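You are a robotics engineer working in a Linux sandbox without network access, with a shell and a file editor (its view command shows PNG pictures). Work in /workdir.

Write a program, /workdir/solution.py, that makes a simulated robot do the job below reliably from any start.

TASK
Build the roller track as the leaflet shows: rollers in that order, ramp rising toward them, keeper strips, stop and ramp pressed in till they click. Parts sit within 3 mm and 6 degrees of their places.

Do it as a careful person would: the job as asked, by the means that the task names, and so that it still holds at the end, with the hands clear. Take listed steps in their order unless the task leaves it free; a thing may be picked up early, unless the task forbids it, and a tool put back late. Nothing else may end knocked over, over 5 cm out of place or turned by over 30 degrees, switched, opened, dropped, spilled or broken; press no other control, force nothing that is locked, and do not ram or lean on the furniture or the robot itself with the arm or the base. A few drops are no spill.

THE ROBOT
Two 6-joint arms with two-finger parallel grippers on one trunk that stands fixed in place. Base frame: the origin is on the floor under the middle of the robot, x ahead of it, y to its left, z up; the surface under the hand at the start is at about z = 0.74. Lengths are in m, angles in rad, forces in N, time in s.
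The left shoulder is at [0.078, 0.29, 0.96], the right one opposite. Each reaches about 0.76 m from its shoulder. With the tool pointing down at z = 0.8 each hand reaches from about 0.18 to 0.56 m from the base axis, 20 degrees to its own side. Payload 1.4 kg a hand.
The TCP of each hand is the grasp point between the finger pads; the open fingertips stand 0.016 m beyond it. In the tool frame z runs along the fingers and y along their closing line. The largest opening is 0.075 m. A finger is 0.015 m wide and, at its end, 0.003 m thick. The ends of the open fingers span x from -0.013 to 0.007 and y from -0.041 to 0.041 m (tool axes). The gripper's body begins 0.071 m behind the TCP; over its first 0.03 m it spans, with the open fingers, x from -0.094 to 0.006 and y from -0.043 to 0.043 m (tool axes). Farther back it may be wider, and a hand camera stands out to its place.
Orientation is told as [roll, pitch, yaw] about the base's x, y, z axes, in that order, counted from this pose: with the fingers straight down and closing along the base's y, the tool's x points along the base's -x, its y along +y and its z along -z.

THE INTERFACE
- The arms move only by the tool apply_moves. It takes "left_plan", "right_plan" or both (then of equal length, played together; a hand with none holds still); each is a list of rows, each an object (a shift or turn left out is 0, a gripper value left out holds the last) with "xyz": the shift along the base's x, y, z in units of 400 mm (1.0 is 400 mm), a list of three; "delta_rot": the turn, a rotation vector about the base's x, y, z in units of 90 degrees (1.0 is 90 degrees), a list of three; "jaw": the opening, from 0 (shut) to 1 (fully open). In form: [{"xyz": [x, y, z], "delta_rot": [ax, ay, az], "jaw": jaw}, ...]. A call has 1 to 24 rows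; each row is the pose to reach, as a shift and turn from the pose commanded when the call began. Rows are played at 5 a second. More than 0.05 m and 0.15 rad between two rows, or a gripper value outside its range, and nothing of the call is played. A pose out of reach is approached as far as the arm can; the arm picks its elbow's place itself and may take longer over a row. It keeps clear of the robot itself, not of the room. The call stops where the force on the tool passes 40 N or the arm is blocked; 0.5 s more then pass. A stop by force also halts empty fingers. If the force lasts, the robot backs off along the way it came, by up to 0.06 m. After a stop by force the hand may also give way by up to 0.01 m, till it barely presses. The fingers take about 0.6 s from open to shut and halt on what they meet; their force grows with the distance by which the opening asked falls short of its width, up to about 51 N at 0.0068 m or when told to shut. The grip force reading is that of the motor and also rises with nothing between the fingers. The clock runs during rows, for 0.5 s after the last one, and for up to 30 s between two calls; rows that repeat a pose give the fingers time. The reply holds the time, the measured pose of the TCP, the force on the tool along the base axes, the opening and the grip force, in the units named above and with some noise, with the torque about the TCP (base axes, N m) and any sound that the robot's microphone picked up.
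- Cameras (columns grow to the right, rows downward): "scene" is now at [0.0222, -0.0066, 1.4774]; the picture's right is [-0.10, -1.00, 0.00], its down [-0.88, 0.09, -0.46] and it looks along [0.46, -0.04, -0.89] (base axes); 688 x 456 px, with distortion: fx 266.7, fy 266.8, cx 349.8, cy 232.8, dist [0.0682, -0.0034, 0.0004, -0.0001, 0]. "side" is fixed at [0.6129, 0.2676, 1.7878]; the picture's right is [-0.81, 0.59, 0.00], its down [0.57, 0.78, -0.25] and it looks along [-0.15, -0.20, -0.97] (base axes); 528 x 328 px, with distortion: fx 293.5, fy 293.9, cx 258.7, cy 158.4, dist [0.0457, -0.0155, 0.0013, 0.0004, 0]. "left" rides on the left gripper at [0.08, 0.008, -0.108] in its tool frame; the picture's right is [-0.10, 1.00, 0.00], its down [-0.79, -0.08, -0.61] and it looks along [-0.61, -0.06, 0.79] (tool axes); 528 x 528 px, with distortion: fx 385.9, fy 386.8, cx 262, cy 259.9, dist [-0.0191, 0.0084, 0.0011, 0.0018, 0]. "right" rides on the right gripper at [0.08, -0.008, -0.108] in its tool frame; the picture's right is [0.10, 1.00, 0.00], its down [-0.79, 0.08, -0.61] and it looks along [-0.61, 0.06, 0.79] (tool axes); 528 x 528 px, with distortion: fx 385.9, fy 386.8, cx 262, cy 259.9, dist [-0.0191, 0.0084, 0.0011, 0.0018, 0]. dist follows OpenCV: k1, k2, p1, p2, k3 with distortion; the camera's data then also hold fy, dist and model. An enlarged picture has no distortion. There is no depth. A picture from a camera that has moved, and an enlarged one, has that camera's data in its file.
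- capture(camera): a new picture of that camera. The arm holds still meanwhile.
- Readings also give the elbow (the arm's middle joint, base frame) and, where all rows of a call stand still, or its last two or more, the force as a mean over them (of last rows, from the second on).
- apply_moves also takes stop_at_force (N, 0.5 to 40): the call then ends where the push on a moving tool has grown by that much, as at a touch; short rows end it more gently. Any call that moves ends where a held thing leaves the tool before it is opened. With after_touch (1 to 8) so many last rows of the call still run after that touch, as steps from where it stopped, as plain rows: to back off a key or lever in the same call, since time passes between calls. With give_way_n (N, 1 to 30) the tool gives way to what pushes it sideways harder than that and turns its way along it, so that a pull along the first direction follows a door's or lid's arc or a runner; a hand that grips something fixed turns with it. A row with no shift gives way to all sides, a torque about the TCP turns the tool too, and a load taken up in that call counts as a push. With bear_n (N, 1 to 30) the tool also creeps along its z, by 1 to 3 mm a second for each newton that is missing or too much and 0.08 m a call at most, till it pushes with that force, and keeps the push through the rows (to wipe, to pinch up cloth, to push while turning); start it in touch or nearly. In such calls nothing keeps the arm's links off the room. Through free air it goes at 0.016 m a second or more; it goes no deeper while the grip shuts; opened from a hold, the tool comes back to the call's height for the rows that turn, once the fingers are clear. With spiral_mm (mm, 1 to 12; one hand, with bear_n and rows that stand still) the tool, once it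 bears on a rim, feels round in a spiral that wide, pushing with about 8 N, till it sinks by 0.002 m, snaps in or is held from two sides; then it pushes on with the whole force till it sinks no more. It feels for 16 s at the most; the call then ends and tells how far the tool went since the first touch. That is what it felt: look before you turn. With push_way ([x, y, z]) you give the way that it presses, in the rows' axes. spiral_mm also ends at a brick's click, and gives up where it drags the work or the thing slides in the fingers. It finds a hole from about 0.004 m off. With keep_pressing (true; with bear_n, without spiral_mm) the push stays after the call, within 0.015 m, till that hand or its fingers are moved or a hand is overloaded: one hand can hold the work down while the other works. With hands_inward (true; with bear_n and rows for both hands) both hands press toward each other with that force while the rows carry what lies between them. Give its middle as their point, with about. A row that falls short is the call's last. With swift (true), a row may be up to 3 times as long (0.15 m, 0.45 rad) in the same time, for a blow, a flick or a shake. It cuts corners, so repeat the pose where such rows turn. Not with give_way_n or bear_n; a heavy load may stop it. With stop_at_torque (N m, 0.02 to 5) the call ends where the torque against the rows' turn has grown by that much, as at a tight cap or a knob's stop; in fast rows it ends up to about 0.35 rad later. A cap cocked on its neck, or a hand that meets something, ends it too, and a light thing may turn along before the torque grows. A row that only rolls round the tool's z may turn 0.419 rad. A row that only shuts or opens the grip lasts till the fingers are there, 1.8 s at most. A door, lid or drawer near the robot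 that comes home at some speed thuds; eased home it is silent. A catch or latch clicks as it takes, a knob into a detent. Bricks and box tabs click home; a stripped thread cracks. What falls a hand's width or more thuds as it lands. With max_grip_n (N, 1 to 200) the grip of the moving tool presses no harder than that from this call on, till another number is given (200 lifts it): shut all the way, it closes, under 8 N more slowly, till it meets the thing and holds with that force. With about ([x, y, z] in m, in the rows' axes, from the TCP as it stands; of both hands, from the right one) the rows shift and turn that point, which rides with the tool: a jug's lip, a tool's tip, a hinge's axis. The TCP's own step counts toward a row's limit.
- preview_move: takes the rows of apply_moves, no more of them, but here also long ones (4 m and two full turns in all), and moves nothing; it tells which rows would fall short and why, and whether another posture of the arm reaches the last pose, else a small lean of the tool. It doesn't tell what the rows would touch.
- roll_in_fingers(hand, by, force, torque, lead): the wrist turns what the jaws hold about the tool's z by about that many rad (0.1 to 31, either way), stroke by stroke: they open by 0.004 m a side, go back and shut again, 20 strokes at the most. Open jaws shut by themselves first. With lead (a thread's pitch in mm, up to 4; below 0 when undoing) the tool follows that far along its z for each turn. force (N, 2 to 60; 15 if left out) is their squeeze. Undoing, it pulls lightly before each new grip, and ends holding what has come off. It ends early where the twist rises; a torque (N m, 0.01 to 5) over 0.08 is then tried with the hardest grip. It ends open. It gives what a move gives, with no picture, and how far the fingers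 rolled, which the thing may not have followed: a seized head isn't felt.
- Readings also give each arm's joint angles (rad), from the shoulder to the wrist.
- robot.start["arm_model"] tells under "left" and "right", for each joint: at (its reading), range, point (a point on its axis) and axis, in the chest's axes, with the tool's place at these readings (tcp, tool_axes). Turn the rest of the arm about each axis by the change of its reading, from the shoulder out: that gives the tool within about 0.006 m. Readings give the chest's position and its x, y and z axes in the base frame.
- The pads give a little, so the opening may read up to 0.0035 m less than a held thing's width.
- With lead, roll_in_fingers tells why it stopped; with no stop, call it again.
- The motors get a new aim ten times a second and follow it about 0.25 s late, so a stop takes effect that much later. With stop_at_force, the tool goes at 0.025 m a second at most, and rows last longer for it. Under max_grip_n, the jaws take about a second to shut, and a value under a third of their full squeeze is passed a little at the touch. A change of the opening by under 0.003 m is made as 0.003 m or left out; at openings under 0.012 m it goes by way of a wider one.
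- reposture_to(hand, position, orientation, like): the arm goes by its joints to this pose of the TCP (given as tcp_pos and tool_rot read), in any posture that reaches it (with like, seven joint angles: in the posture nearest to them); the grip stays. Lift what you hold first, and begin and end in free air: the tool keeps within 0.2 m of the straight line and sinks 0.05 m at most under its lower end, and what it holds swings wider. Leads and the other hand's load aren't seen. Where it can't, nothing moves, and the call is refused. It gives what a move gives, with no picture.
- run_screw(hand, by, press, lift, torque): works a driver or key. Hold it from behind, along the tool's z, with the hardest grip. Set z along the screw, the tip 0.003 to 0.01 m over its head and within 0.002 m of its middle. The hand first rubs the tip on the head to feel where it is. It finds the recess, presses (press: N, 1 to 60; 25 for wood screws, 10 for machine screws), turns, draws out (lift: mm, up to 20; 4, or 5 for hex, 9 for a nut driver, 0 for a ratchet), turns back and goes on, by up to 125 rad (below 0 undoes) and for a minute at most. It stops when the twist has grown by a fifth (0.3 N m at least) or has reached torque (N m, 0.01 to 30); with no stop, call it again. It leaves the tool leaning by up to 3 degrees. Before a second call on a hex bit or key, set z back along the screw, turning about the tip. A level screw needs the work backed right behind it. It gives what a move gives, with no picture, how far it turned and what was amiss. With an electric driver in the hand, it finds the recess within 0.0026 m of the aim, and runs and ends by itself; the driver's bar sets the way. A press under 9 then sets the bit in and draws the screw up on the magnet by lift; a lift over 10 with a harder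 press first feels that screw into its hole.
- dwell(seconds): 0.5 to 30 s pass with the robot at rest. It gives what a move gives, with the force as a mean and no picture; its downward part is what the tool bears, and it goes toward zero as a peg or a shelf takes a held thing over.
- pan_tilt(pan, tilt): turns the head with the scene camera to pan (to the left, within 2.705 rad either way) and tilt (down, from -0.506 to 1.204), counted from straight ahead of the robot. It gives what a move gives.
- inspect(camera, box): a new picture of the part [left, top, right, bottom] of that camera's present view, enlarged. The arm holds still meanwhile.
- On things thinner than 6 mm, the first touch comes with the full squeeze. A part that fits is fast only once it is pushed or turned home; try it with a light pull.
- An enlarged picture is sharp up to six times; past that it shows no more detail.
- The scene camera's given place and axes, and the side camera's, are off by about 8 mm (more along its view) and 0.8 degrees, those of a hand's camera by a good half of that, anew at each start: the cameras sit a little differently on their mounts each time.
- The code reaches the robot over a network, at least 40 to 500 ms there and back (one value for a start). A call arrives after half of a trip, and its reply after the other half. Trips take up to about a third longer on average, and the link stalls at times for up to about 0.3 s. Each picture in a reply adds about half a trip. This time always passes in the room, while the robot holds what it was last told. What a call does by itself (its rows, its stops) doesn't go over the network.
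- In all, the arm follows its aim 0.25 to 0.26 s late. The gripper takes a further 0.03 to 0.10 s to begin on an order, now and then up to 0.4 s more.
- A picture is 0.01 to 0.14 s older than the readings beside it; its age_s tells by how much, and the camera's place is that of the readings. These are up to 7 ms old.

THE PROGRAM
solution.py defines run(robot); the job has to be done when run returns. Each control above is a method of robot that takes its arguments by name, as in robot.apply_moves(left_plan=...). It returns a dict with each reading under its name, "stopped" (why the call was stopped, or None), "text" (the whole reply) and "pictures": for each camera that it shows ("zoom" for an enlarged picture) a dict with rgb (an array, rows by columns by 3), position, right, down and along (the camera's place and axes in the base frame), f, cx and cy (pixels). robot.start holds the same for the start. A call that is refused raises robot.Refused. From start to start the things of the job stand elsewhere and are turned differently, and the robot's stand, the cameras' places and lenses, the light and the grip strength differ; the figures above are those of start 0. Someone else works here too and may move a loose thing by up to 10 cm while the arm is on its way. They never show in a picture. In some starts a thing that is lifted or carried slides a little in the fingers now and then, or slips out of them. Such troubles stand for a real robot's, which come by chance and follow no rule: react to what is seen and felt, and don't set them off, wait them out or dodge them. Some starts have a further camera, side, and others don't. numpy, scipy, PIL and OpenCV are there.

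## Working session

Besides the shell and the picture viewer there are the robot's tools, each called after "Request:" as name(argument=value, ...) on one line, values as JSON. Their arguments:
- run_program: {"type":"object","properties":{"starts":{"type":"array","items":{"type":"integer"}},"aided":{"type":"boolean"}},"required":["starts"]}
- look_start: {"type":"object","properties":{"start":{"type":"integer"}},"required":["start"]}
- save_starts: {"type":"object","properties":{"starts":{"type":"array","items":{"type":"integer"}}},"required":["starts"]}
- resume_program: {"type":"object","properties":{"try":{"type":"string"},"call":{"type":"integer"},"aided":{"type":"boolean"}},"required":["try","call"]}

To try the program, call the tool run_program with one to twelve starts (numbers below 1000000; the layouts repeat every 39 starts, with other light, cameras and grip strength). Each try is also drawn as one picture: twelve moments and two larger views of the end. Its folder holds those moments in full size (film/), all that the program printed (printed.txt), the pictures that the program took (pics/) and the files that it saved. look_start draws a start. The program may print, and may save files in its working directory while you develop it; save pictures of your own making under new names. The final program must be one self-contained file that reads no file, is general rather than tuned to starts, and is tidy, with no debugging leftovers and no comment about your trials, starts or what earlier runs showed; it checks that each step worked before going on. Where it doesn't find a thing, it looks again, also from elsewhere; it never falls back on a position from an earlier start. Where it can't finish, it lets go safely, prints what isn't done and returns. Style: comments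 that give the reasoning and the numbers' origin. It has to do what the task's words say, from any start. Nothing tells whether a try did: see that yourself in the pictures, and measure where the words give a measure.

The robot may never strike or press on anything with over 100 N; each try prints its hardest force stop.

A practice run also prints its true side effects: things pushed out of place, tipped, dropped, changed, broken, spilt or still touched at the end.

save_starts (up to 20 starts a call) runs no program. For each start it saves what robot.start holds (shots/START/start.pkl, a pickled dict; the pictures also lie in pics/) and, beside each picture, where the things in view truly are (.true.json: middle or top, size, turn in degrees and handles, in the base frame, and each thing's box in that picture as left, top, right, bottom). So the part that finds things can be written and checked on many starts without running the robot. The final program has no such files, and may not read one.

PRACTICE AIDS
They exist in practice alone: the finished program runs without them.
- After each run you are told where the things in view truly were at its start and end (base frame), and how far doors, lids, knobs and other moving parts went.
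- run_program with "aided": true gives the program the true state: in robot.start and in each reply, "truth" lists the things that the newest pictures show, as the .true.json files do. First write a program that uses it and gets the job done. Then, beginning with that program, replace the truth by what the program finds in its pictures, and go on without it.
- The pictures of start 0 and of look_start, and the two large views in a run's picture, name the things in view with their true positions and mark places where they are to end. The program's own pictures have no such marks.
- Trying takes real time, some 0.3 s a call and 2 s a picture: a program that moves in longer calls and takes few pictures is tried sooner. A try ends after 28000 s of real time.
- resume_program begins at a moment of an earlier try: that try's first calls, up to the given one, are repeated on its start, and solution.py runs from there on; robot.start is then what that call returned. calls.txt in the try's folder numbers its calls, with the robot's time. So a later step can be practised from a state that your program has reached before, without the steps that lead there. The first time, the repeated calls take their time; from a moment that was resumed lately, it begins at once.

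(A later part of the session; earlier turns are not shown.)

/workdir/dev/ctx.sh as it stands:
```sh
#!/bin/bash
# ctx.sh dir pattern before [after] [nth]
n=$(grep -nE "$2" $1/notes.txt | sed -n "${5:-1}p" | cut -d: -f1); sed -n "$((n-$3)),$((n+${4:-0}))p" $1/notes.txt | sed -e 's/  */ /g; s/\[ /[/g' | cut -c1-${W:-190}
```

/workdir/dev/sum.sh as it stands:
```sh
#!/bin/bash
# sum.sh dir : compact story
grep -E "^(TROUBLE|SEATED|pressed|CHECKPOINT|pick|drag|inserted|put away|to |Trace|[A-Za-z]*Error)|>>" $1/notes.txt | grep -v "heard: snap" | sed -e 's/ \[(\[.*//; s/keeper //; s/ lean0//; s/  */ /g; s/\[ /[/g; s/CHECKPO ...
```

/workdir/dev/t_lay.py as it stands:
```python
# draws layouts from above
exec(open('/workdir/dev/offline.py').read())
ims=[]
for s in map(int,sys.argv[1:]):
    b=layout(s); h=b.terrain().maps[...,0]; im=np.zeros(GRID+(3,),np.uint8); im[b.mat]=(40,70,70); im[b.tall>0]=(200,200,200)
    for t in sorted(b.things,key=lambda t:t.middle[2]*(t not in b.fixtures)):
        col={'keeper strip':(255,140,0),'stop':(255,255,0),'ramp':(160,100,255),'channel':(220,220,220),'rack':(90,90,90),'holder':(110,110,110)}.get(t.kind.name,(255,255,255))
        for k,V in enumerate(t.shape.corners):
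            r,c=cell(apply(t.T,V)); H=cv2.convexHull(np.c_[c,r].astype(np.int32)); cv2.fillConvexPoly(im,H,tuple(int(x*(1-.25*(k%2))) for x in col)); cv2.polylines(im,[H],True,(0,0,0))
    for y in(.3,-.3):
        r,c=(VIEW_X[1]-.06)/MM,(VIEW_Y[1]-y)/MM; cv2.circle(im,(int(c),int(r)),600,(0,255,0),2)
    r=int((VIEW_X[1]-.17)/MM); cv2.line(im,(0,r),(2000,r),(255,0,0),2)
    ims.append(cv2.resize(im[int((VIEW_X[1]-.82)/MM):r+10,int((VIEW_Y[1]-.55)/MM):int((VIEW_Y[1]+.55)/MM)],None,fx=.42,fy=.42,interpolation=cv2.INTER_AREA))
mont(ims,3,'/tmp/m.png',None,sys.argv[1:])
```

```bash
cd /workdir; cat src/62_grasps.py src/65_plan.py
```

```text
# ---------------------------------------------------------------- ways to hold a part

X, Y = np.eye(3)[:2]


def tool_on(point, closing, approach, tilt=0, depth=0):
    """A tool pose whose fingers lie over a point and end `depth` beyond it (mm), tilted about the closing line."""
    approach = rot(closing * tilt * DEG) @ approach
    return pose(np.c_[np.cross(closing, approach), closing, approach], (point + depth * approach) * MM - TIP * approach)


def grasp(held, width, cost, at=None, span=None):
    """held: the tool's pose in the part's frame, with the part flat to the pads and `width` mm wide.
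    A grasp from askew begins `at` another pose, where the part spans more. cost: how poor a hold it is."""
    return held, width * MM, cost, held if at is None else at, (span or width) * MM


class Grasps:
    """A table of grasps, each also with the hand turned half round, and on each of the part's twins."""

    def __init__(self, kind, rows):
        table = [(twin @ held @ flip, width, cost, twin @ at @ flip, span)
                 for held, width, cost, at, span in rows for flip in EITHER_WAY
                 if PALM.gap(apply(inv(held @ flip), kind.skin[::8])).min() > 0.006 for twin in kind.twins]
        keys = np.round([np.r_[row[3][:3].ravel(), row[1]] for row in table], 5) + 0.0
        table = [table[i] for i in np.unique(keys, axis=0, return_index=True)[1]]
        self.held, self.width, self.cost, self.at, self.span = [np.array(column) for column in zip(*table)]
        self.square = np.abs(self.at - self.held).max((1, 2)) < 0.03


def roller_grasps():
    """By its end faces, above the hubs. That centres it in the one direction in which it fits tightly."""
    for above, cost in ((9.5, 0), (11.5, 0.6)):
        yield grasp(tool_on(above * UP, Y, -UP), 40, cost)


def standing_strip_grasps():
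    """Across the head, at the places that come to lie between two rollers."""
    for x in (0, 52, -52):
        for tilt in range(-30, 31, 10):
            for depth, lean in ((8.5, 0), (6, 0), (6, 10), (6, 20)):
                point, R = np.array([x, 0, 38 - depth]), rot_x(lean * DEG)
                cost = (tilt / 30) ** 2 + abs(x) / 100 + (8.5 - depth) / 3 + lean / 5
                yield grasp(tool_on(point, Y, -UP, tilt), 13.2, cost, tool_on(point, R @ Y, R @ -UP, tilt), 13.2 + lean / 8)


def lying_strip_grasps():
    """From the head's top to the web's edge, or to the step under the head.

    Many strips lie beyond the reach of an upright hand. Fingertips that end at different heights
    lean the hand; and a tilted hand that comes from askew turns the strip toward the robot.
    """
    ways = [(0, web, head, (web + 2) / 2 * (web > -2) + (head + 1) / 4 * (head > -1))
            for web, head in ((-3, -3), (-1.5, -1.5), (-1.2, -5), (0.3, -5), (-1.2, 1.5), (-1, 4), (0.3, 0.3))]
    ways += [(30, 3, 3 - 8 * np.tan(lean * DEG), 4 + lean / 10) for lean in (15, 25, 33, 40)]
    for x in range(-80, 81, 20):
        for tilt in (0, -15, 15, -30, 30, 45, -45):
            for z, low, top, cost in ways:
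                # A tilted fingertip ends in a corner, 6 mm from its middle.
                tip = np.array([x, (low + top) / 2 + 6 * np.sin(abs(tilt) * DEG), (38 + z) / 2])
                closing = unit([0, top - low, 38 - z])
                axes = np.array([closing, np.cross(closing, -X)])
                for askew in (0, 15, 28)[:3 if abs(tilt) >= 30 and top > 0 and z == 0 else 1]:
                    R = rot_y(-askew * np.sign(tilt) * DEG)
                    yield grasp(tool_on(tip, *axes, tilt), 38 - z, cost + (tilt / 30) ** 2 + (x / 70) ** 2 + askew / 3,
                                tool_on(tip, *axes @ R.T, tilt),
                                (38 - z) / np.cos(askew * DEG) + 24 * np.tan(askew * DEG))


def stop_grasps():
    for tilt in range(0, 181, 15):
        for z in (50, 60):
            yield grasp(tool_on(z * UP, Y, -UP, tilt, 7), 50, 0.3 + (z - 50) / 30)
        if tilt >= 90:
            yield grasp(tool_on(12 * UP, Y, -UP, tilt, 7), 43.2, 0.8)
    for tilt in range(0, 91, 15):
        yield grasp(tool_on(56 * UP, X, -UP, tilt, 7), 20.8, 0)


def ramp_grasps():
    for tilt in range(-180, 180, 15):
        for point, cost in (((0, 0, 18), 0), ((-3, 0, 29), 0.4), ((0, 0, 10), 0.4)):
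            yield grasp(tool_on(np.array(point), Y, -UP, tilt, 6), 43.2, cost)
        for z, cost in ((18, 0), (26, 0.4)):
            yield grasp(tool_on(z * UP, X, -UP, tilt, 5), 29.2, cost)


GRASPS = {kind.shape: Grasps(kind, rows) for kind, rows in (
    (ROLLERS["white"], roller_grasps()), (KEEPER, [*standing_strip_grasps(), *lying_strip_grasps()]),
    (CARTON_STOP, stop_grasps()), (ENTRY_RAMP, ramp_grasps()))}


class Fitting:
    """How a part goes into its seat (mm). rim: the height over the seat at which it can first catch;
    drop: where it is let go; deep: from this height on it finds its way alone; outward: its aim's
    shift off the channel's middle; top: where it is pressed."""

    def __init__(self, rim, drop, deep, search, outward=0.0, top=None):
        self.rim, self.drop, self.deep, self.outward, self.top = rim * MM, drop * MM, deep * MM, outward * MM, top
        self.search = np.array([*search, 0]) * MM


FITS = {ROLLER: Fitting(14, 0, 2.5, (1, 0.5)), STRIP: Fitting(29, 5, 13, (1, 0.5), 0.9, 39),
        STOP: Fitting(29, 4, 12, (0.7, 0.4), top=71), RAMP: Fitting(29, 10, 14, (0.7, 0.4), top=40.5)}


# ---------------------------------------------------------------- planning

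NEVER = 1000.0
TIP_COSTS = np.array([NEVER, 8, 3, 1.2, 0.5, 0.1, 0])  # by the number of MARGINS kept
BODY_COSTS = np.array([NEVER, NEVER, 8, 4, 1.5, 0.4, 0])
SPARE = 0.008  # the fingers open this much wider than the part
HAND_HULL = make_gripper(FULL_GAP).hull


def carried(T, P):
    """The points P (n, 3), or a set for each pose, moved by each of the poses T."""
    return P @ T[:, :3, :3].transpose(0, 2, 1) + T[:, None, :3, 3]


def reach_costs(arm, T, gap):
    leeway = arm.leeway(T, np.minimum(gap, FULL_GAP))
    slant = np.arccos(np.clip(-T[..., 2, 2], -1, 1))
    costs = np.where(leeway > 0.06, 3 * np.clip(1 - leeway / 0.3, 0, 1) ** 2 + slant ** 2, NEVER)
    for bad in arm.shunned:
        costs += 3 * (np.linalg.norm((T - bad) * [0.08, 0.08, 0.08, 1], axis=(-2, -1)) < 0.03)
    return costs


def over_mat(T, width):
    """Which of the tool poses keep the hand off the mat."""
    fingers = ONE_FINGER.hull + np.multiply.outer(width / 2, Y)[:, None]
    P = np.concatenate([fingers, fingers * [1, -1, 1], np.broadcast_to(PALM.hull, (len(T),) + PALM.hull.shape)], 1)
    return (carried(T, P)[..., 2] + np.where(P[..., 2] > -0.012, 1.5, -5) * MM).min(1) > TABLE


def hand_costs(arm, terrain, T, width, spare=SPARE):
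    """What it costs the arm to stand at the poses T and to open and shut there."""
    costs = reach_costs(arm, T, width + spare) + NEVER * ~over_mat(T, width + spare)
    tip = np.tile(FINGER_POINTS[:, 2] > -0.012, 2)
    for step in ("body", "open", "shut"):
        i = np.flatnonzero(costs < NEVER)
        room = terrain.room(carried(T[i], BODY_POINTS if step == "body" else finger_points(width[i] + spare * (step == "open"))))
        cost = BODY_COSTS[room] if step == "body" else np.where(tip, TIP_COSTS[room], BODY_COSTS[room]) / 2
        costs[i] += cost.max(1, initial=0) + NEVER * (cost >= NEVER / 2).any(1)
    return costs


FIELD_LOW, FIELD_STEP = np.array([-0.125, -0.09, -0.23]), 0.003


@cache
def hand_field(gap_mm):
    """Distances from a hand, in a grid round it."""
    free = np.ones((88, 61, 93), bool)
    free[tuple(np.round((make_gripper(gap_mm * MM).skin(0.003) - FIELD_LOW) / FIELD_STEP).astype(int).T)] = False
    return (distance_transform_edt(free) * FIELD_STEP).astype(np.float32)


@cache
def taking_hands(shape):
    """The grasps by which a part can be taken from the other hand, and for each the points of the
    taking hand and of its way in."""
    g = GRASPS[shape]
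    takers = np.flatnonzero(g.square & (g.width < 0.02 if shape is STRIP else True))
    P = np.concatenate([finger_points(g.width[takers] + k * SPARE)[:, k::9] for k in (0, 2)], 1)
    P = np.concatenate([P, P[:, P[0, :, 2] > 0] - 0.03 * UP, np.broadcast_to(BODY_POINTS[::4], (len(P),) + BODY_POINTS[::4].shape)], 1)
    return takers, carried(g.at[takers], P).astype(np.float32)


@cache
def meeting_costs(shape, held, width):
    """What each of those grasps costs while the first hand holds the part. held: that tool pose, flattened."""
    field, back = hand_field(round((width + SPARE) / MM)), inv(np.reshape(held, (4, 4)))
    at = taking_hands(shape)[1] @ (back[:3, :3].T / FIELD_STEP).astype(np.float32)
    at = (at + ((back[:3, 3] - FIELD_LOW) / FIELD_STEP + 0.5).astype(np.float32)).astype(np.int32)
    room = field.ravel()[np.ravel_multi_index(np.moveaxis(at, -1, 0), field.shape, mode="clip")].min(1)
    return np.where(room > 0.008, 2 * np.clip(1 - room / 0.025, 0, 1), NEVER)


def meeting_places(kind):
    """Poses in which one hand can offer a part to the other, well above the bench."""
    tips = [(pitch, roll) for pitch in (0, -22, 22) for roll in (-45, 45, -20, 20, -70, 70)] + [(0, 0)]
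    for x, yaws in ((0.32, (0, 25, -25, 70, -70)), (0.39, (0, 45, -45, 90))):
        for yaw in yaws:
            for pitch, roll in tips:
                for spin in range(0, 360, 180 if kind is KEEPER else 90):
                    R = rot_z(yaw * DEG) @ rot_y(pitch * DEG) @ rot_x(roll * DEG) @ rot_z(spin * DEG)
                    yield pose(R, [x, 0, TABLE + 0.12 + 0.07 * abs(np.sin(pitch * DEG))] - R @ kind.middle)


def trailed(kind, T, spot, pull):
    """The poses through which a part at T goes when pulled at a spot. A strip's far end follows like a trailer."""
    poses = []
    tail = apply(T, [-0.095 * np.sign((spot - T[:3, 3]) @ T[:3, 0]), 0, 0.013])
    for step in np.linspace(0, 1, 7)[1:]:
        there = spot + step * pull
        turn = wrap(heading(tail - there) - heading(tail - spot)) if kind is KEEPER else 0.0
        poses.append(shift(*there) @ pose(rot_z(turn)) @ shift(*-spot) @ T)
    return np.array(poses)


class Dragging:
    """Plans how to pull a part, with the shut fingertips pressed on it, to where a hand can take it."""

    PULLS = [length * rot_z(a)[0] for length in (0.025, 0.045, 0.07, 0.1) for a in np.arange(16) * np.pi / 8]

    def __init__(self, bench, part):
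        self.bench, self.part, self.grasps = bench, part, GRASPS[part.shape]
        self.rest, g = bench.terrain(part), self.grasps
        # The grasps that keep clear of the mat do so wherever the part is pulled.
        usable = np.flatnonzero(over_mat(part.T @ g.at, g.span + SPARE))
        self.usable = usable[np.argsort(g.cost[usable])][::1 + len(usable) // 400]
        self.good = self.usable[g.cost[self.usable] < g.cost[self.usable].min() + 4]

    def spots(self, T):
        """Where the part can be pressed on: a strip near its ends, the others in the middle."""
        kind, top = self.part.kind, raise_to(np.zeros(GRID, np.float32), self.part.shape, T)
        spots = apply(T, [(-0.085, 0, 0.013), (0.085, 0, 0.013)] if kind is KEEPER else [kind.middle])
        return np.c_[spots[:, :2], top[cell(spots)]]

    def pulls(self, T, spot):
        """The pulls that run into nothing, each with the pose after it. The part may come off what it lies on."""
        skin = self.part.kind.skin[::4]
        rubbing, on_mat = (self.rest.room(apply(T, skin)) < 3).sum(), self.bench.mat[cell(apply(T, skin))].mean()
        for pull in self.PULLS:
            poses = trailed(self.part.kind, T, spot, pull)
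            P = carried(poses, skin)
            if (self.rest.room(P) < 3).sum(1).max() <= rubbing and self.bench.mat[cell(P[-1])].mean() >= min(on_mat, 0.9):
                yield pull, poses[-1]

    def lack(self, T):
        """How far the good grasps are from being within reach; it shows the way when one pull isn't enough."""
        return min(np.maximum(0.25 - arm.leeway(T @ self.grasps.at[self.good], self.grasps.span[self.good]), 0).min() for arm in self.bench.arms)

    def taking_cost(self, T):
        g, i = self.grasps, self.usable
        return min((g.cost[i] + hand_costs(arm, self.rest, T @ g.at[i], g.span[i])).min() for arm in self.bench.arms)

    def hands(self, spot):
        """For each arm that can put its fingertips on the spot: its best tool poses, and their costs."""
        tips = finger_points(0.0)
        for arm in self.bench.arms:
            away = heading(spot - arm.shoulder[:3, 3])
            turns = [rot_z(away + side * DEG) @ rot_y(-lean * DEG) @ rot_z(spin * DEG) @ DOWN
                     for lean in (0, 20, 30, 40, 48, -20, -35, -48) for side in (0, 25, -25, 60, -60) for spin in range(0, 360, 30)]
            tools = np.array([pose(R, spot - R @ tips[(tips @ R[2]).argmin()]) for R in turns])
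            costs = self.hand_costs(arm, tools)
            best = np.argsort(costs)[:min(24, (costs < NEVER).sum())]
            if len(best):
                yield arm, tools[best], costs[best]

    def hand_costs(self, arm, tools):
        return hand_costs(arm, self.rest, shift(0, 0, 0.004) @ tools, np.zeros(len(tools)), 0)

    def ways(self, T):
        """All that a hand can do with the part at T: its cost, and arm, tool pose, pull and the part's pose after it."""
        for spot in self.spots(T):
            hands = list(self.hands(spot))
            for pull, end in self.pulls(T, spot) if hands else ():
                costs = [(own + self.hand_costs(arm, shift(*pull) @ tools), arm, tools) for arm, tools, own in hands]
                cost, arm, tools = min(costs, key=lambda c: c[0].min())
                # Going back to where it has lain before leads nowhere.
                again = any(far < 0.015 and turn < 5 * DEG for far, turn in (apart(end, was) for was in self.part.trail))
                if cost.min() < NEVER:
                    yield 2 + 0.4 * cost.min() + 10 * norm(pull) + 20 * again, (arm, tools[cost.argmin()], pull, end)

    def best(self):
        """The first of the pulls, four at most, that end with the part easiest to take."""
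        starts, best = [(0.0, self.part.T, None)], (NEVER, None)
        for depth in range(4):
            ends = [(spent + cost, way[3], first or way) for spent, T, first in starts for cost, way in self.ways(T)]
            ends.sort(key=lambda end: end[0] + 30 * self.lack(end[1]))
            for spent, T, first in ends[:20] + ends[20::1 + len(ends) // 25]:
                best = min(best, (spent + self.taking_cost(T), first), key=lambda b: b[0])
            note(" drag depth", depth, len(ends), "%.1f" % best[0])
            if best[0] < 14 + 8 * depth:
                break
            starts = []
            for end in ends:
                if len(starts) < 5 and all(np.dot(apart(end[1], other[1]), (1, 0.1)) > 0.04 + 0.02 * depth for other in starts):
                    starts.append(end)
        if best[1] is None:
            raise Trouble(f"no hand reaches the {self.part.kind.name}")
        return best[1]


def goal_costs(arm, terrain, T, width):
    """From an upright hand the camera sees best whether a part lies over its place."""
    return hand_costs(arm, terrain, T, width, SPARE / 2) + 8 * (1 + T[:, 2, 2])


def rough_costs(bench, kind, parts, seats):
    """What it costs to bring each of the parts to each of the seats, with no other part in the way."""
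    g, terrain = GRASPS[kind.shape], bench.terrain(*bench.parts)
    goals = [bench.channel.T @ moved(seat, FITS[kind.shape].drop * UP) for seat in seats]
    takes = np.array([[hand_costs(arm, terrain, p.T @ g.at, g.span) + g.cost + 1 for arm in bench.arms] for p in parts])
    puts = np.array([[np.min([goal_costs(arm, terrain, T @ twin @ g.held, g.width) for twin in kind.twins], axis=0)
                      for arm in bench.arms] for T in goals])
    straight = (takes[:, None] + puts).min((2, 3))
    passed = (takes.min(2)[:, None] + puts.min(2)[:, ::-1]).min(2) + (NEVER if kind.round else 8)
    there = [[p.lies_at(bench.channel.T @ seat) for seat in seats] for p in parts]
    return np.where(there, 0.0, np.minimum(np.minimum(straight, passed), 30.0))


class Plan:
    """The cheapest ways to get a part to one of its goals: straight, by setting it down and taking
    it anew, or from hand to hand. A stop on the way is (what, the part's pose there, cost)."""

    def __init__(self, bench, part, seat):
        self.bench, self.arms, self.part, self.seat = bench, bench.arms, part, seat
        self.grasps, self.terrain = GRASPS[part.shape], bench.terrain(part)
        goal = bench.channel.T @ moved(seat, FITS[part.shape].drop * UP)
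        self.stops = [("goal", goal @ twin, 0.0) for twin in part.kind.twins]
        self.takers = self.onward = None

    def widen(self):
        """Takes in the stops on the way, for up to two changes of grip."""
        g, kind = self.grasps, self.part.kind
        self.stops += [("rest", T, 5.0) for T in self.bench.resting_places(self.part, self.terrain)]
        if not kind.round:
            self.stops += [("air", T, 5.0) for T in meeting_places(kind)]
        self.takers = i = taking_hands(self.part.shape)[0]
        # For each arm, stop and taking grasp: the cost from there on.
        self.onward = np.full((2, len(self.stops), len(i)), NEVER)
        there = [self.stop_costs(k, g.held[i], g.width[i]) for k in (0, 1)]
        for _ in range(2):
            self.onward = np.array([c + g.cost[i] + self.to_go(k, g.held[i], g.width[i], c).min(0) for k, c in enumerate(there)])

    def stop_costs(self, k, held, widths):
        """What it costs arm k to stand at each stop, with each of these grasps."""
        arm, rows = self.arms[k], []
        for what, T, cost in self.stops:
            tools = T @ held
            if what == "air":
                wrist = carried(tools, -WRIST_TO_TCP[None])[:, 0] - apply(T, self.part.kind.middle)
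                low = carried(tools, HAND_HULL)[..., 2].min(1) < TABLE + 0.07
                rows.append(cost / 2 + reach_costs(arm, tools, widths + 3 * SPARE) + NEVER * (low | (wrist[:, 1] * SIDE[arm.hand] < 0.02)))
            elif what == "rest":
                rows.append(cost / 2 + hand_costs(arm, self.terrain, tools, widths, SPARE / 2))
            else:
                rows.append(goal_costs(arm, self.terrain, tools, widths))
        return np.array(rows)

    def to_go(self, k, held, widths, there=None):
        """For each stop and each of these grasps of arm k, the cost of all that remains if that stop is next."""
        total = self.stop_costs(k, held, widths) if there is None else there.copy()
        if self.stops[-1][0] == "air":
            meet = np.array([meeting_costs(self.part.shape, tuple(T.ravel()), w) for T, w in zip(held, widths)])
        for s, (what, _, _) in enumerate(self.stops):
            if what == "rest":
                total[s] += self.onward[:, s].min()
            elif what == "air":
                good = self.onward[1 - k, s] < NEVER
                total[s] += (meet[:, good] + self.onward[1 - k, s, good]).min(1, initial=NEVER)
        return total

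    def first_step(self):
        """From where the part lies: the cost of the whole way, the arm that takes it, and the grasp."""
        g, best = self.grasps, (NEVER, None, None)
        for k, arm in enumerate(self.arms):
            costs = hand_costs(arm, self.terrain, self.part.T @ g.at, g.span) + g.cost
            i = np.argsort(costs)[:min((costs < NEVER).sum(), 250)]
            if len(i):
                costs = costs[i] + self.to_go(k, g.held[i], g.width[i]).min(0)
                best = min(best, (costs.min(), arm, i[costs.argmin()]), key=lambda b: b[0])
        if best[0] > 6 and self.onward is None:  # a stop on the way costs that much at least
            self.widen()
            return self.first_step()
        return best

    def next_stop(self, arm):
        """For the part as the arm now holds it: what comes next (None: nothing will do), the part's pose
        there, and the other hand's grasp."""
        k, held = self.arms.index(arm), inv(arm.grip)
        total = self.to_go(k, held[None], np.array([arm.width]))[:, 0]
        if total.min() > 8 and self.onward is None:
            self.widen()
            return self.next_stop(arm)
        what, T, _ = self.stops[total.argmin()]
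        note("next", what, "cost %.1f" % total.min(), np.round(T[:3, 3], 3))
        if total.min() >= NEVER or what != "air":
            return what if total.min() < NEVER else None, T, None
        costs = meeting_costs(self.part.shape, tuple(held.ravel()), arm.width) + self.onward[1 - k, total.argmin()]
        return what, T, self.takers[costs.argmin()]
```

```bash
cd /workdir; for s in 9 36; do echo == $s; cut -c1-170 runs/030_start$s/notes.txt | head -32; done
```

```text
== 9
survey [0.87 0.83 0.76 0.86 0.75]
 parts [('kee', 0.89), ('kee', 0.88), ('kee', 0.95), ('kee', 0.85), ('blu', 0.92), ('red', 0.89), ('red', 0.88), ('whi', 0.96), ('whi', 0.94), ('whi', 0.94), ('whi', 0.93
   #0 view call 13
left fingers 0.85
left fingers 0.85
  settle left 0 [ 1.8 -1.1  0.1] 0.44
 cal 0.82 [(0, 0.85), (3, 0.9)] [-4.2 -4.5 -9.7 -3.  -1.2 -1. ]
  settle left 0 [ 1.  -0.6 -0.5] 0.15
 cal 0.83 [(0, 0.85), (3, 0.85)] [-0.3 -0.9 -0.9 -0.3  0.2 -0.1]
  settle left 0 [-0.4 -0.2 -0.4] 0.47
 cal 0.77 [(2, 0.85)] [ 1.1 -1.4 -0.3  0.2  0.8  0.4]
right fingers 0.88
right fingers 0.81
  settle right 0 [ 0.5 -1.4  2.1] 0.10
 cal 0.81 [(0, 0.84), (1, 0.88)] [-3.1 -0.4 -5.   0.8  0.3  1.8]
  settle right 0 [ 0.8 -1.4 -0.6] 0.12
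 cal 0.83 [(0, 0.88), (1, 0.83), (4, 0.85)] [ 1.  -0.5 -1.8 -0.3 -0.3 -0.1]
  settle right 0 [ 0.6 -1.2  2.8] 0.44
 cal 0.71 [(0, 0.73), (1, 0.82)] [-2.  -2.6  0.1  0.1  0.1 -0.3]
  settle right 0 [-0.6 -0.   0.6] 0.32
 cal 0.40 [] [ 1.5 -0.2  3.5 -0.3  0.4  0.2]
  settle right 0 [1.7 0.5 1.1] 0.19
 cal 0.71 [(0, 0.82), (4, 0.77)] [-0.6 -1.4 -0.8 -0.2  0.8  0. ]
  settle right 0 [ 0.3 -0.5  1. ] 0.23
 cal 0.72 [(0, 0.81)] [ 0.8 -1.6 -0.6  0.   0.4  0.3]
  settle right 0 [ 0.7 -0.2  2.2] 0.41
 cal 0.72 [(0, 0.77), (3, 0.75)] [ 1.  -1.  -0.8  0.2  0.1  0.3]
  settle right 0 [-0.6 -0.8  1.5] 0.45
 cal 0.78 [(0, 0.85)] [-0.5 -0.3  0.5 -0.   0.1 -0. ]
survey [0.87 0.83 0.76 0.85 0.74]
 parts [('kee', 0.89), ('kee', 0.89), ('kee', 0.96), ('kee', 0.86), ('blu', 0.93), ('red', 0.89), ('red', 0.88), ('whi', 0.96), ('whi', 0.94), ('whi', 0.94), ('whi', 0.93
   #12 view call 81
== 36
survey [0.87 0.83 0.77 0.82 0.77]
 parts [('kee', 0.93), ('kee', 0.88), ('kee', 0.91), ('kee', 0.84), ('blu', 0.96), ('red', 0.87), ('red', 0.83), ('whi', 0.97), ('whi', 0.95), ('whi', 0.94), ('whi', 0.93
   #0 view call 13
left fingers 0.79
left fingers 0.87
  settle left 0 [0.4 0.2 1.3] 0.31
 cal 0.69 [(0, 0.72), (4, 0.78)] [-0.8 -2.3 -8.1 -4.3 -1.8  0.1]
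  settle left 0 [ 0.4 -0.7  0.3] 0.38
 cal 0.71 [(0, 0.76), (4, 0.78)] [ 2.1 -0.7  0.5 -0.3  0.  -0.1]
  settle left 0 [ 0.3 -1.1  2.7] 0.63
 cal 0.66 [(2, 0.85)] [ 1.6 -1.1  0.8  0.4  0.5  0.4]
  settle left 0 [ 2.2 -0.5  3.5] 0.35
 cal 0.67 [(0, 0.7), (1, 0.69)] [ 0.5 -2.1  0.2 -0.4 -0.1 -0.2]
  settle left 0 [ 0.4  0.4 -2.5] 0.19
 cal 0.69 [(0, 0.72)] [ 0.9 -0.5  1.1 -0.2  0.1  0.4]
right fingers 0.87
right fingers 0.67
  settle right 0 [ 0.2 -0.9  0.8] 0.21
 cal 0.73 [(0, 0.76), (1, 0.78), (3, 0.8)] [ 3.8  1.2 -1.2 -0.7 -0.5  2.5]
  settle right 0 [ 0.7 -0.6  1. ] 0.18
 cal 0.71 [(0, 0.75), (1, 0.77), (3, 0.78)] [ 0.8 -0.9 -2.  -0.3 -0.3 -0.1]
  settle right 0 [ 0.2 -0.7  4.1] 0.47
 cal 0.66 [(1, 0.78)] [ 0.2 -2.6  2.   0.3 -0.1 -0.3]
  settle right 0 [1.  0.3 0.5] 0.36
 cal 0.59 [(0, 0.63), (3, 0.71)] [ 0.6 -0.9 -1.3 -0.3  0.4  0.1]
  settle right 0 [-0.1 -0.2  1.9] 0.42
 cal 0.64 [(0, 0.69), (3, 0.71)] [ 0.1 -0.4 -0.8 -0.   0.1 -0.1]
  settle right 0 [ 2.2  0.  -0.8] 0.19
 cal 0.62 [(0, 0.7)] [ 0.1 -0.8 -0.2  0.1  0.   0.1]
  settle right 0 [ 1.2 -1.5  2.4] 0.07
 cal 0.58 [(0, 0.65), (4, 0.67)] [-0.5 -0.1  0.6  0.   0.   0.1]
  settle right 0 [0.7 0.8 0.2] 0.59
```

```bash
cd /workdir; cat dev/offline.py; cat dev/t_job.py; cat dev/show.py | head -50; python3 dev/t_lay.py 9 36 2 18 7 12
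```

```text
exec(open('/workdir/dev/layouts.py').read().split("if __name__")[0])
import time
NM={'track channel':'channel','plain roller':'white roller','brake roller':'red roller','entry roller':'blue roller','keeper strip':'keeper strip','carton stop':'stop','entry ramp':'ramp'}
class Fake:
    Refused=KeyError
    def __init__(s,k): s.start=pickle.load(open(f'/workdir/shots/{k}/start.pkl','rb'))
def true_thing(t):
    k=KINDS[NM[t['name']]]; a=t['tilt']*DEG
    R=rot_z(t['yaw']*DEG)@{KEEPER:rot_x(a),CARTON_STOP:rot_y(a),ENTRY_RAMP:rot_y(-a)}.get(k,np.eye(3))
    return Thing(k,pose(R,t['centre']-R@k.middle))
def layout(s):
    b=Bench(Fake(s)); T=[true_thing(t) for t in things(s) if t['name'] in NM]; R=np.array([t.middle for t in T if t.kind.round]); x0=R[:,0].min()-.305; y0=(R[:,1].max()+R[:,1].min())/2
    b.fixtures=[t for t in T if t.kind is TRACK]+[Thing(k,shift(x0+x,y0+y*j,TABLE)) for k,x,y in((ROLLER_RACK,.404,.335),(STRIP_HOLDER,.515,.135)) for j in(1,-1)]
    b.parts=[t for t in T if t.kind is not TRACK]
    for p in b.parts:
        lo=apply(p.T,p.shape.hull)[:,2].min()-TABLE
        if lo<.0012: p.T=moved(p.T,-lo*UP)
    far=max(x0+.68,max(apply(p.T,p.shape.hull)[:,0].max() for p in b.parts)+.02); x=VIEW_X[1]-np.arange(GRID[0])*MM
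    b.tall[:]=np.where(x>far,TABLE+np.minimum(4*(x-far),TALL),0)[:,None]; b.mat=np.zeros(GRID,bool); b.mat[(x>x0+.19)&(x<far),200:-200]=True
    return b
def describe(k,i):
    g=GRASPS[k.shape]; H=g.held[i]; A=g.at[i]
    return 'w%.0f tip%s dir%s lean%.0f'%(g.width[i]*1e3,np.round(apply(H,[0,0,TIP])*1e3).astype(int),np.round(H[:3,2],2),apart(A,H)[1]/DEG)
exec(open('/workdir/dev/offline.py').read())
note=lambda *a:None
def story(b,plan):
    p=plan.part; c,a,i=plan.first_step(); g=plan.grasps; out='%s %s %.1f: %s[%s]'%(p.kind.name[:6],np.round(p.middle[:2],2),c,a.hand[0],describe(p.kind,i))
    for _ in range(5):
        a.grip=inv(g.held[i]); a.width=g.width[i]; what,T,j=plan.next_stop(a); out+=' > %s'%what
        if what!='air': out+=' slant %.0f'%(np.arccos(-(T@g.held[i])[2,2])/DEG); break
        a,i=b.other(a),j; out+=' %s[%s]'%(a.hand[0],describe(p.kind,i))
    if c>LIM: print(out.replace(' lean0','').replace('  ',' '))
    return what,T
LIM=float(sys.argv[1])
for s in map(int,sys.argv[2:]):
    job=Job(Fake(s)); b=job.bench=layout(s); t0=time.time(); print('== start',s)
    for step in STEPS:
        n=0
        while job.undone(step) and n<12:
            n+=1; ch=job.choices(step); plan=next((pl for pl in (Plan(b,p,S) for p,S in ch) if pl.first_step()[1]),None)
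            p,S=(plan.part,plan.seat) if plan else ch[0]; p.seat=None
            if plan is None:
                try: a,T,pull,end=Dragging(b,p).best(); print('   DRAG',p.kind.name,np.round(p.middle[:2],2),a.hand,np.round(T[:3,3],2),np.round(T[:3,2],2),np.round(pull,3)); p.trail=p.trail+[p.T]; p.T=end; continue
                except Trouble as e: print('   FAIL',e)
            else:
                what,T=story(b,plan)
                if what=='rest': p.T=T; continue
            p.seat=S; p.fast=True; b.move_channel(b.channel.T)
    print('   %.0f s'%(time.time()-t0),'UNDONE' if job.undone() else '')
# show.py start|dir [tags/indices] [cols] [size]: kept pictures with their 'items' overlaid
exec(open('/workdir/dev/lib.py').read())
d=sys.argv[1] if '/' in sys.argv[1] else lastrun(sys.argv[1]); D=pickle.load(open(d+'/log.pkl','rb')); L=D['log']
if len(sys.argv)==2: print(' '.join(f"{i}:{l['tag']}" for i,l in enumerate(L))); sys.exit()
idx=[]
for a in sys.argv[2].split(','):
    if ':' in a: x,y=a.split(':'); idx+=list(range(len(L)))[int(x or 0):int(y) if y else None]
    elif a.lstrip('-').isdigit(): idx.append(int(a)%len(L))
    else: idx+=[i for i,l in enumerate(L) if l['tag'].startswith(a)]
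ims=[]; size=int(sys.argv[4]) if len(sys.argv)>4 else 528
for i in idx:
    l=L[i]; p=unkeep(l); items=[(KINDS[n].shape,inv(p.at)@T) for n,T in l.get('items',[])]
    hid=[]
    if l.get('mount') is not None: g=make_gripper(l['gap']); del g.planes[-1]; hid=[(g,inv(l['mount']),0)]
    ims.append(overlay(p,items,hid,scale=size/p.size[0],gam=.75,step=6))
mont(ims,int(sys.argv[3]) if len(sys.argv)>3 else 3,'/tmp/m.png',None,[f"{i} {L[i]['tag']}" for i in idx])
```

View /tmp/m.png

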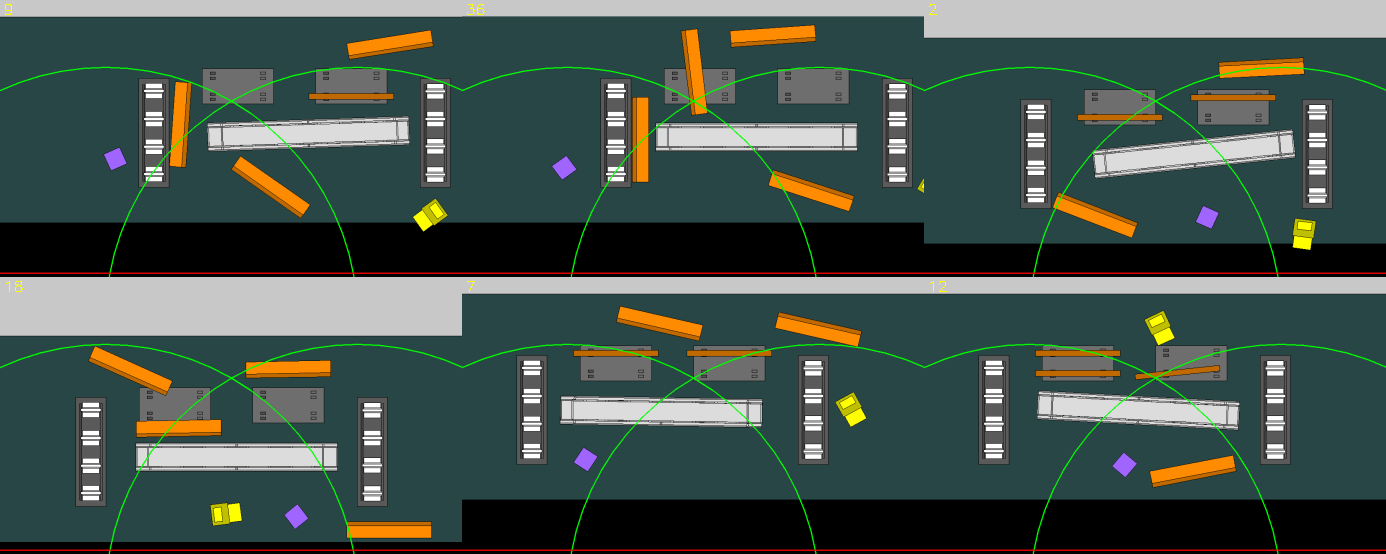

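```bash
cd /workdir; dev/sum.sh runs/030_start2 150 | head -90
```

```text
CP cal call 100 t 170.9
pick blue roller left cost 6.6 [0.421 0.288 0.763] w40 tip[0 0 12] dir[0. 0. -1.]
pick red roller right cost 1.8 [0.552 -0.382 0.763] w40 tip[-4 0 11] dir[0.34 0. -0.94]
SEATED red roller t 254
pick blue roller right cost 0.8 [0.445 -0.011 0.765] w40 tip[2 0 11] dir[-0.17 0. -0.98]
SEATED blue roller t 287
pick red roller right cost 0.5 [0.42 -0.382 0.763] w40 tip[0 0 10] dir[0. 0. -1.]
SEATED red roller t 321
CP step0 call 198 t 336.1
pick white roller left cost 1.7 [0.355 0.288 0.763] w40 tip[0 0 12] dir[0. 0. -1.]
SEATED white roller t 372
pick white roller left cost 0.9 [0.553 0.288 0.763] w40 tip[-2 0 11] dir[0.17 0. -0.98]
SEATED white roller t 406
pick white roller left cost 0.5 [0.487 0.288 0.763] w40 tip[0 0 10] dir[0. 0. -1.]
SEATED white roller t 442
pick white roller right cost 0.5 [0.354 -0.382 0.763] w40 tip[0 0 10] dir[0. 0. -1.]
 >> 272 apply_moves stopped in row 6 (right hand): the held thing left the tool; the commanded pose is now the measured one
TROUBLE stopped in row 6 (right hand): the held thing left the tool; the commanded pose is now the measured one
pick white roller right cost 0.5 [0.486 -0.382 0.763] w40 tip[0 0 10] dir[0. 0. -1.]
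put away white roller [0.36 -0.6 0.781] 0.1
TROUBLE no way on for the white roller
pick white roller right cost 0.7 [0.354 -0.382 0.763] w40 tip[3 0 9] dir[-0.34 0. -0.94]
pick white roller right cost 0.6 [0.347 -0.381 0.77 ] w40 tip[3 0 9] dir[-0.34 0. -0.94]
SEATED white roller t 567
pick white roller right cost 0.5 [0.36 -0.6 0.759] w40 tip[0 0 10] dir[0. 0. -1.]
put away white roller [0.36 -0.6 0.78] 0.1
TROUBLE no way on for the white roller
pick white roller right cost 0.6 [0.362 -0.595 0.758] w40 tip[3 0 9] dir[-0.34 0. -0.94]
put away white roller [0.36 -0.54 0.781] 0.1
TROUBLE no way on for the white roller
pick white roller right cost 0.5 [0.361 -0.539 0.759] w40 tip[3 0 9] dir[-0.34 0. -0.94]
SEATED white roller t 691
CP step1 call 430 t 710.6
pick strip left cost 1.5 [0.54 0.088 0.763] w13 tip[0 0 30] dir[0. 0. -1.]
SEATED strip t 762
pressed True -0.8
pick strip right cost 3.0 [0.588 -0.182 0.763] w13 tip[0 0 32] dir[0. 0. -1.] lean10
SEATED strip t 849
pressed True -0.1
pick strip left cost 7.2 [0.307 0.148 0.745] w38 tip[40 -3 19] dir[0. -1. 0.]
to right w13 tip[0 0 30] dir[0. 0. -1.]
SEATED strip t 1000
pressed False 4.4
pressed False 1.9
pressed False 7.9
TROUBLE the strip doesn't click
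pick strip right cost 1.8 [0.436 -0.193 0.762] w13 tip[0 0 32] dir[0. 0. -1.]
SEATED strip t 1146
pressed False 4.0
 >> 680 apply_moves stopped in row 2 (right hand): the arm was blocked (hand on something outside); the commanded pose is now the measured one
pressed False 1.2
pressed False 8.1
TROUBLE the strip doesn't click
pick strip right cost 4.6 [0.437 -0.186 0.765] w13 tip[0 0 32] dir[-0.17 0. -0.98]
SEATED strip t 1288
pressed True -1.1
pick strip right cost 17.8 [0.657 -0.25 0.745] w38 tip[-60 5 19] dir[-0.5 -0.86 0.11] lean15
TROUBLE the fingers missed the strip
pick strip right cost 15.9 [0.652 -0.257 0.745] w38 tip[40 5 19] dir[-0.5 -0.86 0.11] lean15
TROUBLE the fingers missed the strip
drag strip right [0.687 -0.336 0.762] [0.57 -0.3 -0.77] [-0.092 0.038 0. ]
pick strip right cost 17.8 [0.656 -0.235 0.745] w38 tip[-40 5 19] dir[-0.5 -0.86 0.11] lean15
TROUBLE the fingers missed the strip
pick strip right cost 17.4 [0.637 -0.245 0.745] w38 tip[-20 5 19] dir[0.5 -0.86 0.11] lean15
to left w13 tip[52 0 30] dir[-0.17 0. -0.98]
TROUBLE no way within reach
to left w13 tip[52 0 30] dir[-0.17 0. -0.98]
TROUBLE no way within reach
put away strip [0.36 -0.6 0.838] 0.1
pick strip right cost 7.6 [0.37 -0.593 0.745] w38 tip[40 -3 19] dir[0. -1. 0.]
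to left w13 tip[0 0 30] dir[-0.17 0. -0.98]
TROUBLE no way within reach
to left w13 tip[0 0 30] dir[-0.17 0. -0.98]
TROUBLE no way within reach
put away strip [0.36 -0.57 0.763] 0.1
pick strip right cost 7.6 [0.326 -0.596 0.746] w38 tip[0 -3 19] dir[0. -1. 0.]
pick strip right cost 7.9 [0.323 -0.603 0.743] w38 tip[-20 -3 19] dir[0. -1. -0.1]
to left w13 tip[52 0 30] dir[-0.17 0. -0.98]
 >> 972 apply_moves stopped in row 4 (right hand): the held thing left the tool; the commanded pose is now the measured one
TROUBLE stopped in row 4 (right hand): the held thing left the tool; the commanded pose is now the measured one
pick strip right cost 7.6 [0.329 -0.578 0.747] w38 tip[0 -3 19] dir[0. -1. 0.]
pick strip right cost 7.9 [0.327 -0.586 0.743] w38 tip[-20 -3 19] dir[0. -1. -0.1]
to left w13 tip[52 0 30] dir[-0.17 0. -0.98]
SEATED strip t 1819
pressed True 1.1
CP step2 call 1069 t 1870.1
pick stop right cost 9.5 [0.262 -0.347 0.751] w50 tip[7 0 48] dir[0.97 -0. -0.26]
pick stop left cost 3.9 [0.315 0.001 0.752] w50 tip[5 0 45] dir[0.71 -0. -0.71]
TROUBLE the stop is not where it was
pick stop left cost 4.3 [0.344 0.07 0.752] w50 tip[5 0 45] dir[0.71 -0. -0.71]
```

```bash
cd /workdir; dev/sum.sh runs/030_start2 150 | tail -n +91 | head -40; dev/ctx.sh runs/030_start2 "no way on" 14 0 1;  dev/ctx.sh runs/030_start2 "no way on" 14 0 2; dev/ctx.sh runs/030_start2 "no way on" 14 0 3
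```

```text
inserted 6
SEATED stop t 2059
TROUBLE the channel is not where it was
TROUBLE a part is missing
TROUBLE no hand reaches the white roller
      3 TROUBLE a part is missing
TROUBLE no hand reaches the white roller
      4 TROUBLE a part is missing
      5 TROUBLE no hand reaches the white roller
 channel again [0.82 0.82 0.66 0.62] [-0.2 0.4 0. -0. -0. 0.1]
 review [('blu*', 0.74), ('red*', 0.73), ('red*', 0.7), ('whi*', 0.6), ('whi*', 0.63), ('whi*', 0.66), ('kee', 0.92), ('kee', 0.78), ('kee', 0.88), ('kee', 0.91), ('whi', 0.89), ('whi+', 0.9
 #47 view call 285
pick white roller right cost 0.5 [0.486 -0.382 0.763] w40 tip[0 0 10] dir[0. 0. -1.] lean0
 settle right 0 [0.3 -0.2 -1.7] 0.14
 loose white roller [0.84] [-0.1 0. -0. ] [-0. -0.3 0.3] up 89.9
 #48 loose call 289
 settle right 0 [-0.7 0.2 0.2] 0.22
 down [-1.1 -0. -2. ] [-1. -0.5 0.4] open 60
 gap 38.9 of 40.0 force 52
 held 0.93 gap 38.9 [-0.5 -0. -0. 0. 0. -0.1]
 #49 held call 295
next rest cost 1005.8 [0.46 -0.166 0.765]
put away white roller [0.36 -0.6 0.781] 0.1
TROUBLE no way on for the white roller
 sits white roller [0.74] [0.2 -0.2 0.2 0.4 -0. 0.2]
 #55 sits call 339
SEATED white roller t 567 [([0.461, -0.169, 0.765], -84.0, 34)] [([0.453, -0.091, 0.756], -84.0, 0)]
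pick white roller right cost 0.5 [0.36 -0.6 0.759] w40 tip[0 0 10] dir[0. 0. -1.] lean0
 settle right 0 [0. 0.8 -1.2] 0.13
 loose white roller [0.87] [0.6 -0. -0.6] [0.1 2. 0.3] up 89.4
 #56 loose call 344
 settle right 1 [0.6 0.4 -0.4] 0.34
 down [-1.3 1. -2.9] [0.1 -0.6 0.9] open 60
 gap 39.0 of 40.0 force 52
 held 0.81 gap 39.0 [-0.5 -0. 0.1 0. 0. 0. ]
 #57 held call 351
next goal cost 1500.0 [0.466 -0.217 0.765]
put away white roller [0.36 -0.6 0.78] 0.1
TROUBLE no way on for the white roller
 channel again [0.81 0.81 0.65 0.61] [0.1 -0.1 0. 0. 0. 0.1]
 review [('blu*', 0.75), ('red*', 0.79), ('red*', 0.74), ('whi*', 0.62), ('whi*', 0.66), ('whi*', 0.66), ('whi*', 0.64), ('kee', 0.92), ('kee', 0.78), ('kee', 0.88), ('kee', 0.91), ('whi+', 
 #58 view call 369
pick white roller right cost 0.6 [0.362 -0.595 0.758] w40 tip[3 0 9] dir[-0.34 0. -0.94] lean0
 settle right 0 [0.5 -1. 0.9] 0.32
 loose white roller [0.79] [0.5 -0. 0.9] [0.4 -2. 0.6] up 89.7
 #59 loose call 373
 settle right 0 [-0.5 -0.7 -0.1] 0.31
 down [-0.4 1.3 -2.2] [0.5 -1.5 0.9] open 60
 gap 39.0 of 40.0 force 52
 held 0.87 gap 39.0 [0.3 -0. -0.4 0.1 0. -0.1]
 #60 held call 379
next goal cost 1002.9 [0.466 -0.217 0.765]
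put away white roller [0.36 -0.54 0.781] 0.1
TROUBLE no way on for the white roller
```

```bash
cd /workdir; W=200 dev/ctx.sh runs/030_start2 "pressed False 4.4" 42 22 1
```

```text
next air cost 6.8 [0.326 0.012 0.847]
to right w13 tip[0 0 30] dir[0. 0. -1.] lean0
 settle left 0 [-0.4 -0. 2.5] 0.79
 held 0.90 gap 36.5 [1. 0. -0.1 -0.3 -0.5 -0.1]
 #77 held call 531
 settle right 0 [1.2 1. 3.5] 0.98
 held 0.90 gap 36.5 [0.1 -0. -0.1 -0.2 -0. 0.1]
 #78 held call 537
 offered 0.90 [0.3 -2.4 0.1 -0.3 -1.8 -0. ]
 #79 offered call 538
 settle right 2 [0. 0.5 -0.5] 0.18
 in [0.1 -0.6 -0.4]
 gap 12.0 of 13.2 force 52
 held 0.86 gap 12.0 [0.1 -0.1 0.6 0. 0.4 0.1]
 #80 held call 549
next goal cost 0.5 [0.435 -0.194 0.748]
 settle right 0 [0.2 0. 1. ] 0.12
 held 0.89 gap 12.0 [-0.2 0.1 0.3 -0. 0.1 0. ]
 #81 held call 553
 channel 0.84 [-1.3 0.3 0.9 0.2 -0.1 -0.1]
 sink 18 [-1. 0.2 17.5] [-0.4 -0.4 0.9]
 sink 11 [-0.9 0.3 10.6] [0. -0.1 1. ]
 sink 4 [-0.5 0.4 6.6] [0.7 -0.9 2.8]
 sink 0 [-0.4 0.6 5.9] [1.4 0.4 3.3]
inserted 0
 sits keeper strip [0.84 0.37] [0.2 -3.1 -0.2 0.7 1.4 0.3]
 #82 sits call 561
SEATED keeper strip t 1000 [([0.434, -0.194, 0.767], -84.0, 6)] [([0.454, -0.091, 0.756], -84.0, 0)]
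press keeper strip right 0.0
 settle right 0 [-0.1 0.4 -0.2] 0.37
 channel 0.51 [0.5 0.2 0.1 -0.5 -0.2 -0.2]
 settle right 0 [-0. -0.4 -0.4] 0.23
 press 10 [3.6 1.1 4. ] [2. -0.8 8.8]
 press 22 [3.6 1.1 3.6] [1.7 0.6 13.7]
 press 34 [3.5 0.9 3.3] [1.5 0.6 19.2]
 press 46 [3.4 0.9 3. ] [1.5 -0.3 23.3]
 press 56 [3.5 0.9 2.7] [-0.9 -0.1 26.2]
 press 65 [3.3 0.9 1.9] [-2.3 -0.7 30.4]
 press 69 [2.5 0.4 0.4] [-0.5 -0.9 31.9]
 press 72 [1.8 0.2 -1.6] [-1.6 -0.4 31.8]
 press 75 [2.2 0.2 -1.7] [-3.1 -1.4 32.4]
 press 78 [1.5 0.1 -2.1] [-1.9 -2.1 33.5]
pressed False 4.4 [([0.434, -0.194, 0.767], -84.0, 6)]
press keeper strip right 0.0
 settle right 0 [-0.2 0.3 0.9] 0.28
 channel 0.60 [-0. -0. -0.1 -0.1 -0. 0.3]
 settle right 1 [0.2 -0.3 0.4] 0.23
 press 10 [3.7 0.6 1.4] [1.5 0.5 7.7]
 press 22 [4. 0.5 1.1] [0.2 -0.1 13.6]
 press 34 [3.7 0.7 0.6] [2.6 -0.5 19.3]
 press 46 [3.7 0.7 0.3] [0.6 -0.3 22.2]
 press 58 [4. 0.6 -0. ] [-1.3 -0.3 27.5]
 press 69 [2.6 0.6 -3.7] [-2.3 -0.6 30.4]
 press 78 [2.7 0.4 -4.2] [-4.2 -1.7 32.9]
 press 83 [2. 0.1 -4.7] [-4.4 -0.8 37.1]
pressed False 1.9 [([0.435, -0.194, 0.767], -84.0, 6)]
press keeper strip right 0.0
 settle right 0 [-0.6 1.8 -0.3] 0.33
 channel 0.54 [-0.3 0.5 -0.6 0.1 0.2 -0. ]
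 settle right 0 [0.7 -0.4 0.8] 0.34
 press 10 [2.6 1.1 7.3] [2.5 -0.1 10.2]
 press 22 [2.6 1.2 6.9] [3.8 1.2 15.5]
 press 34 [2.7 1.2 6.7] [2. 0.2 19.4]
 press 46 [2.7 1.2 6.4] [0. -1.1 23.1]
 press 58 [2.6 0.9 6. ] [-1.1 -0.3 27.4]
```

```bash
cd /workdir; python3 dev/show.py runs/030_start2 81,82,83,84 2 660
```

```text
(no output)
```

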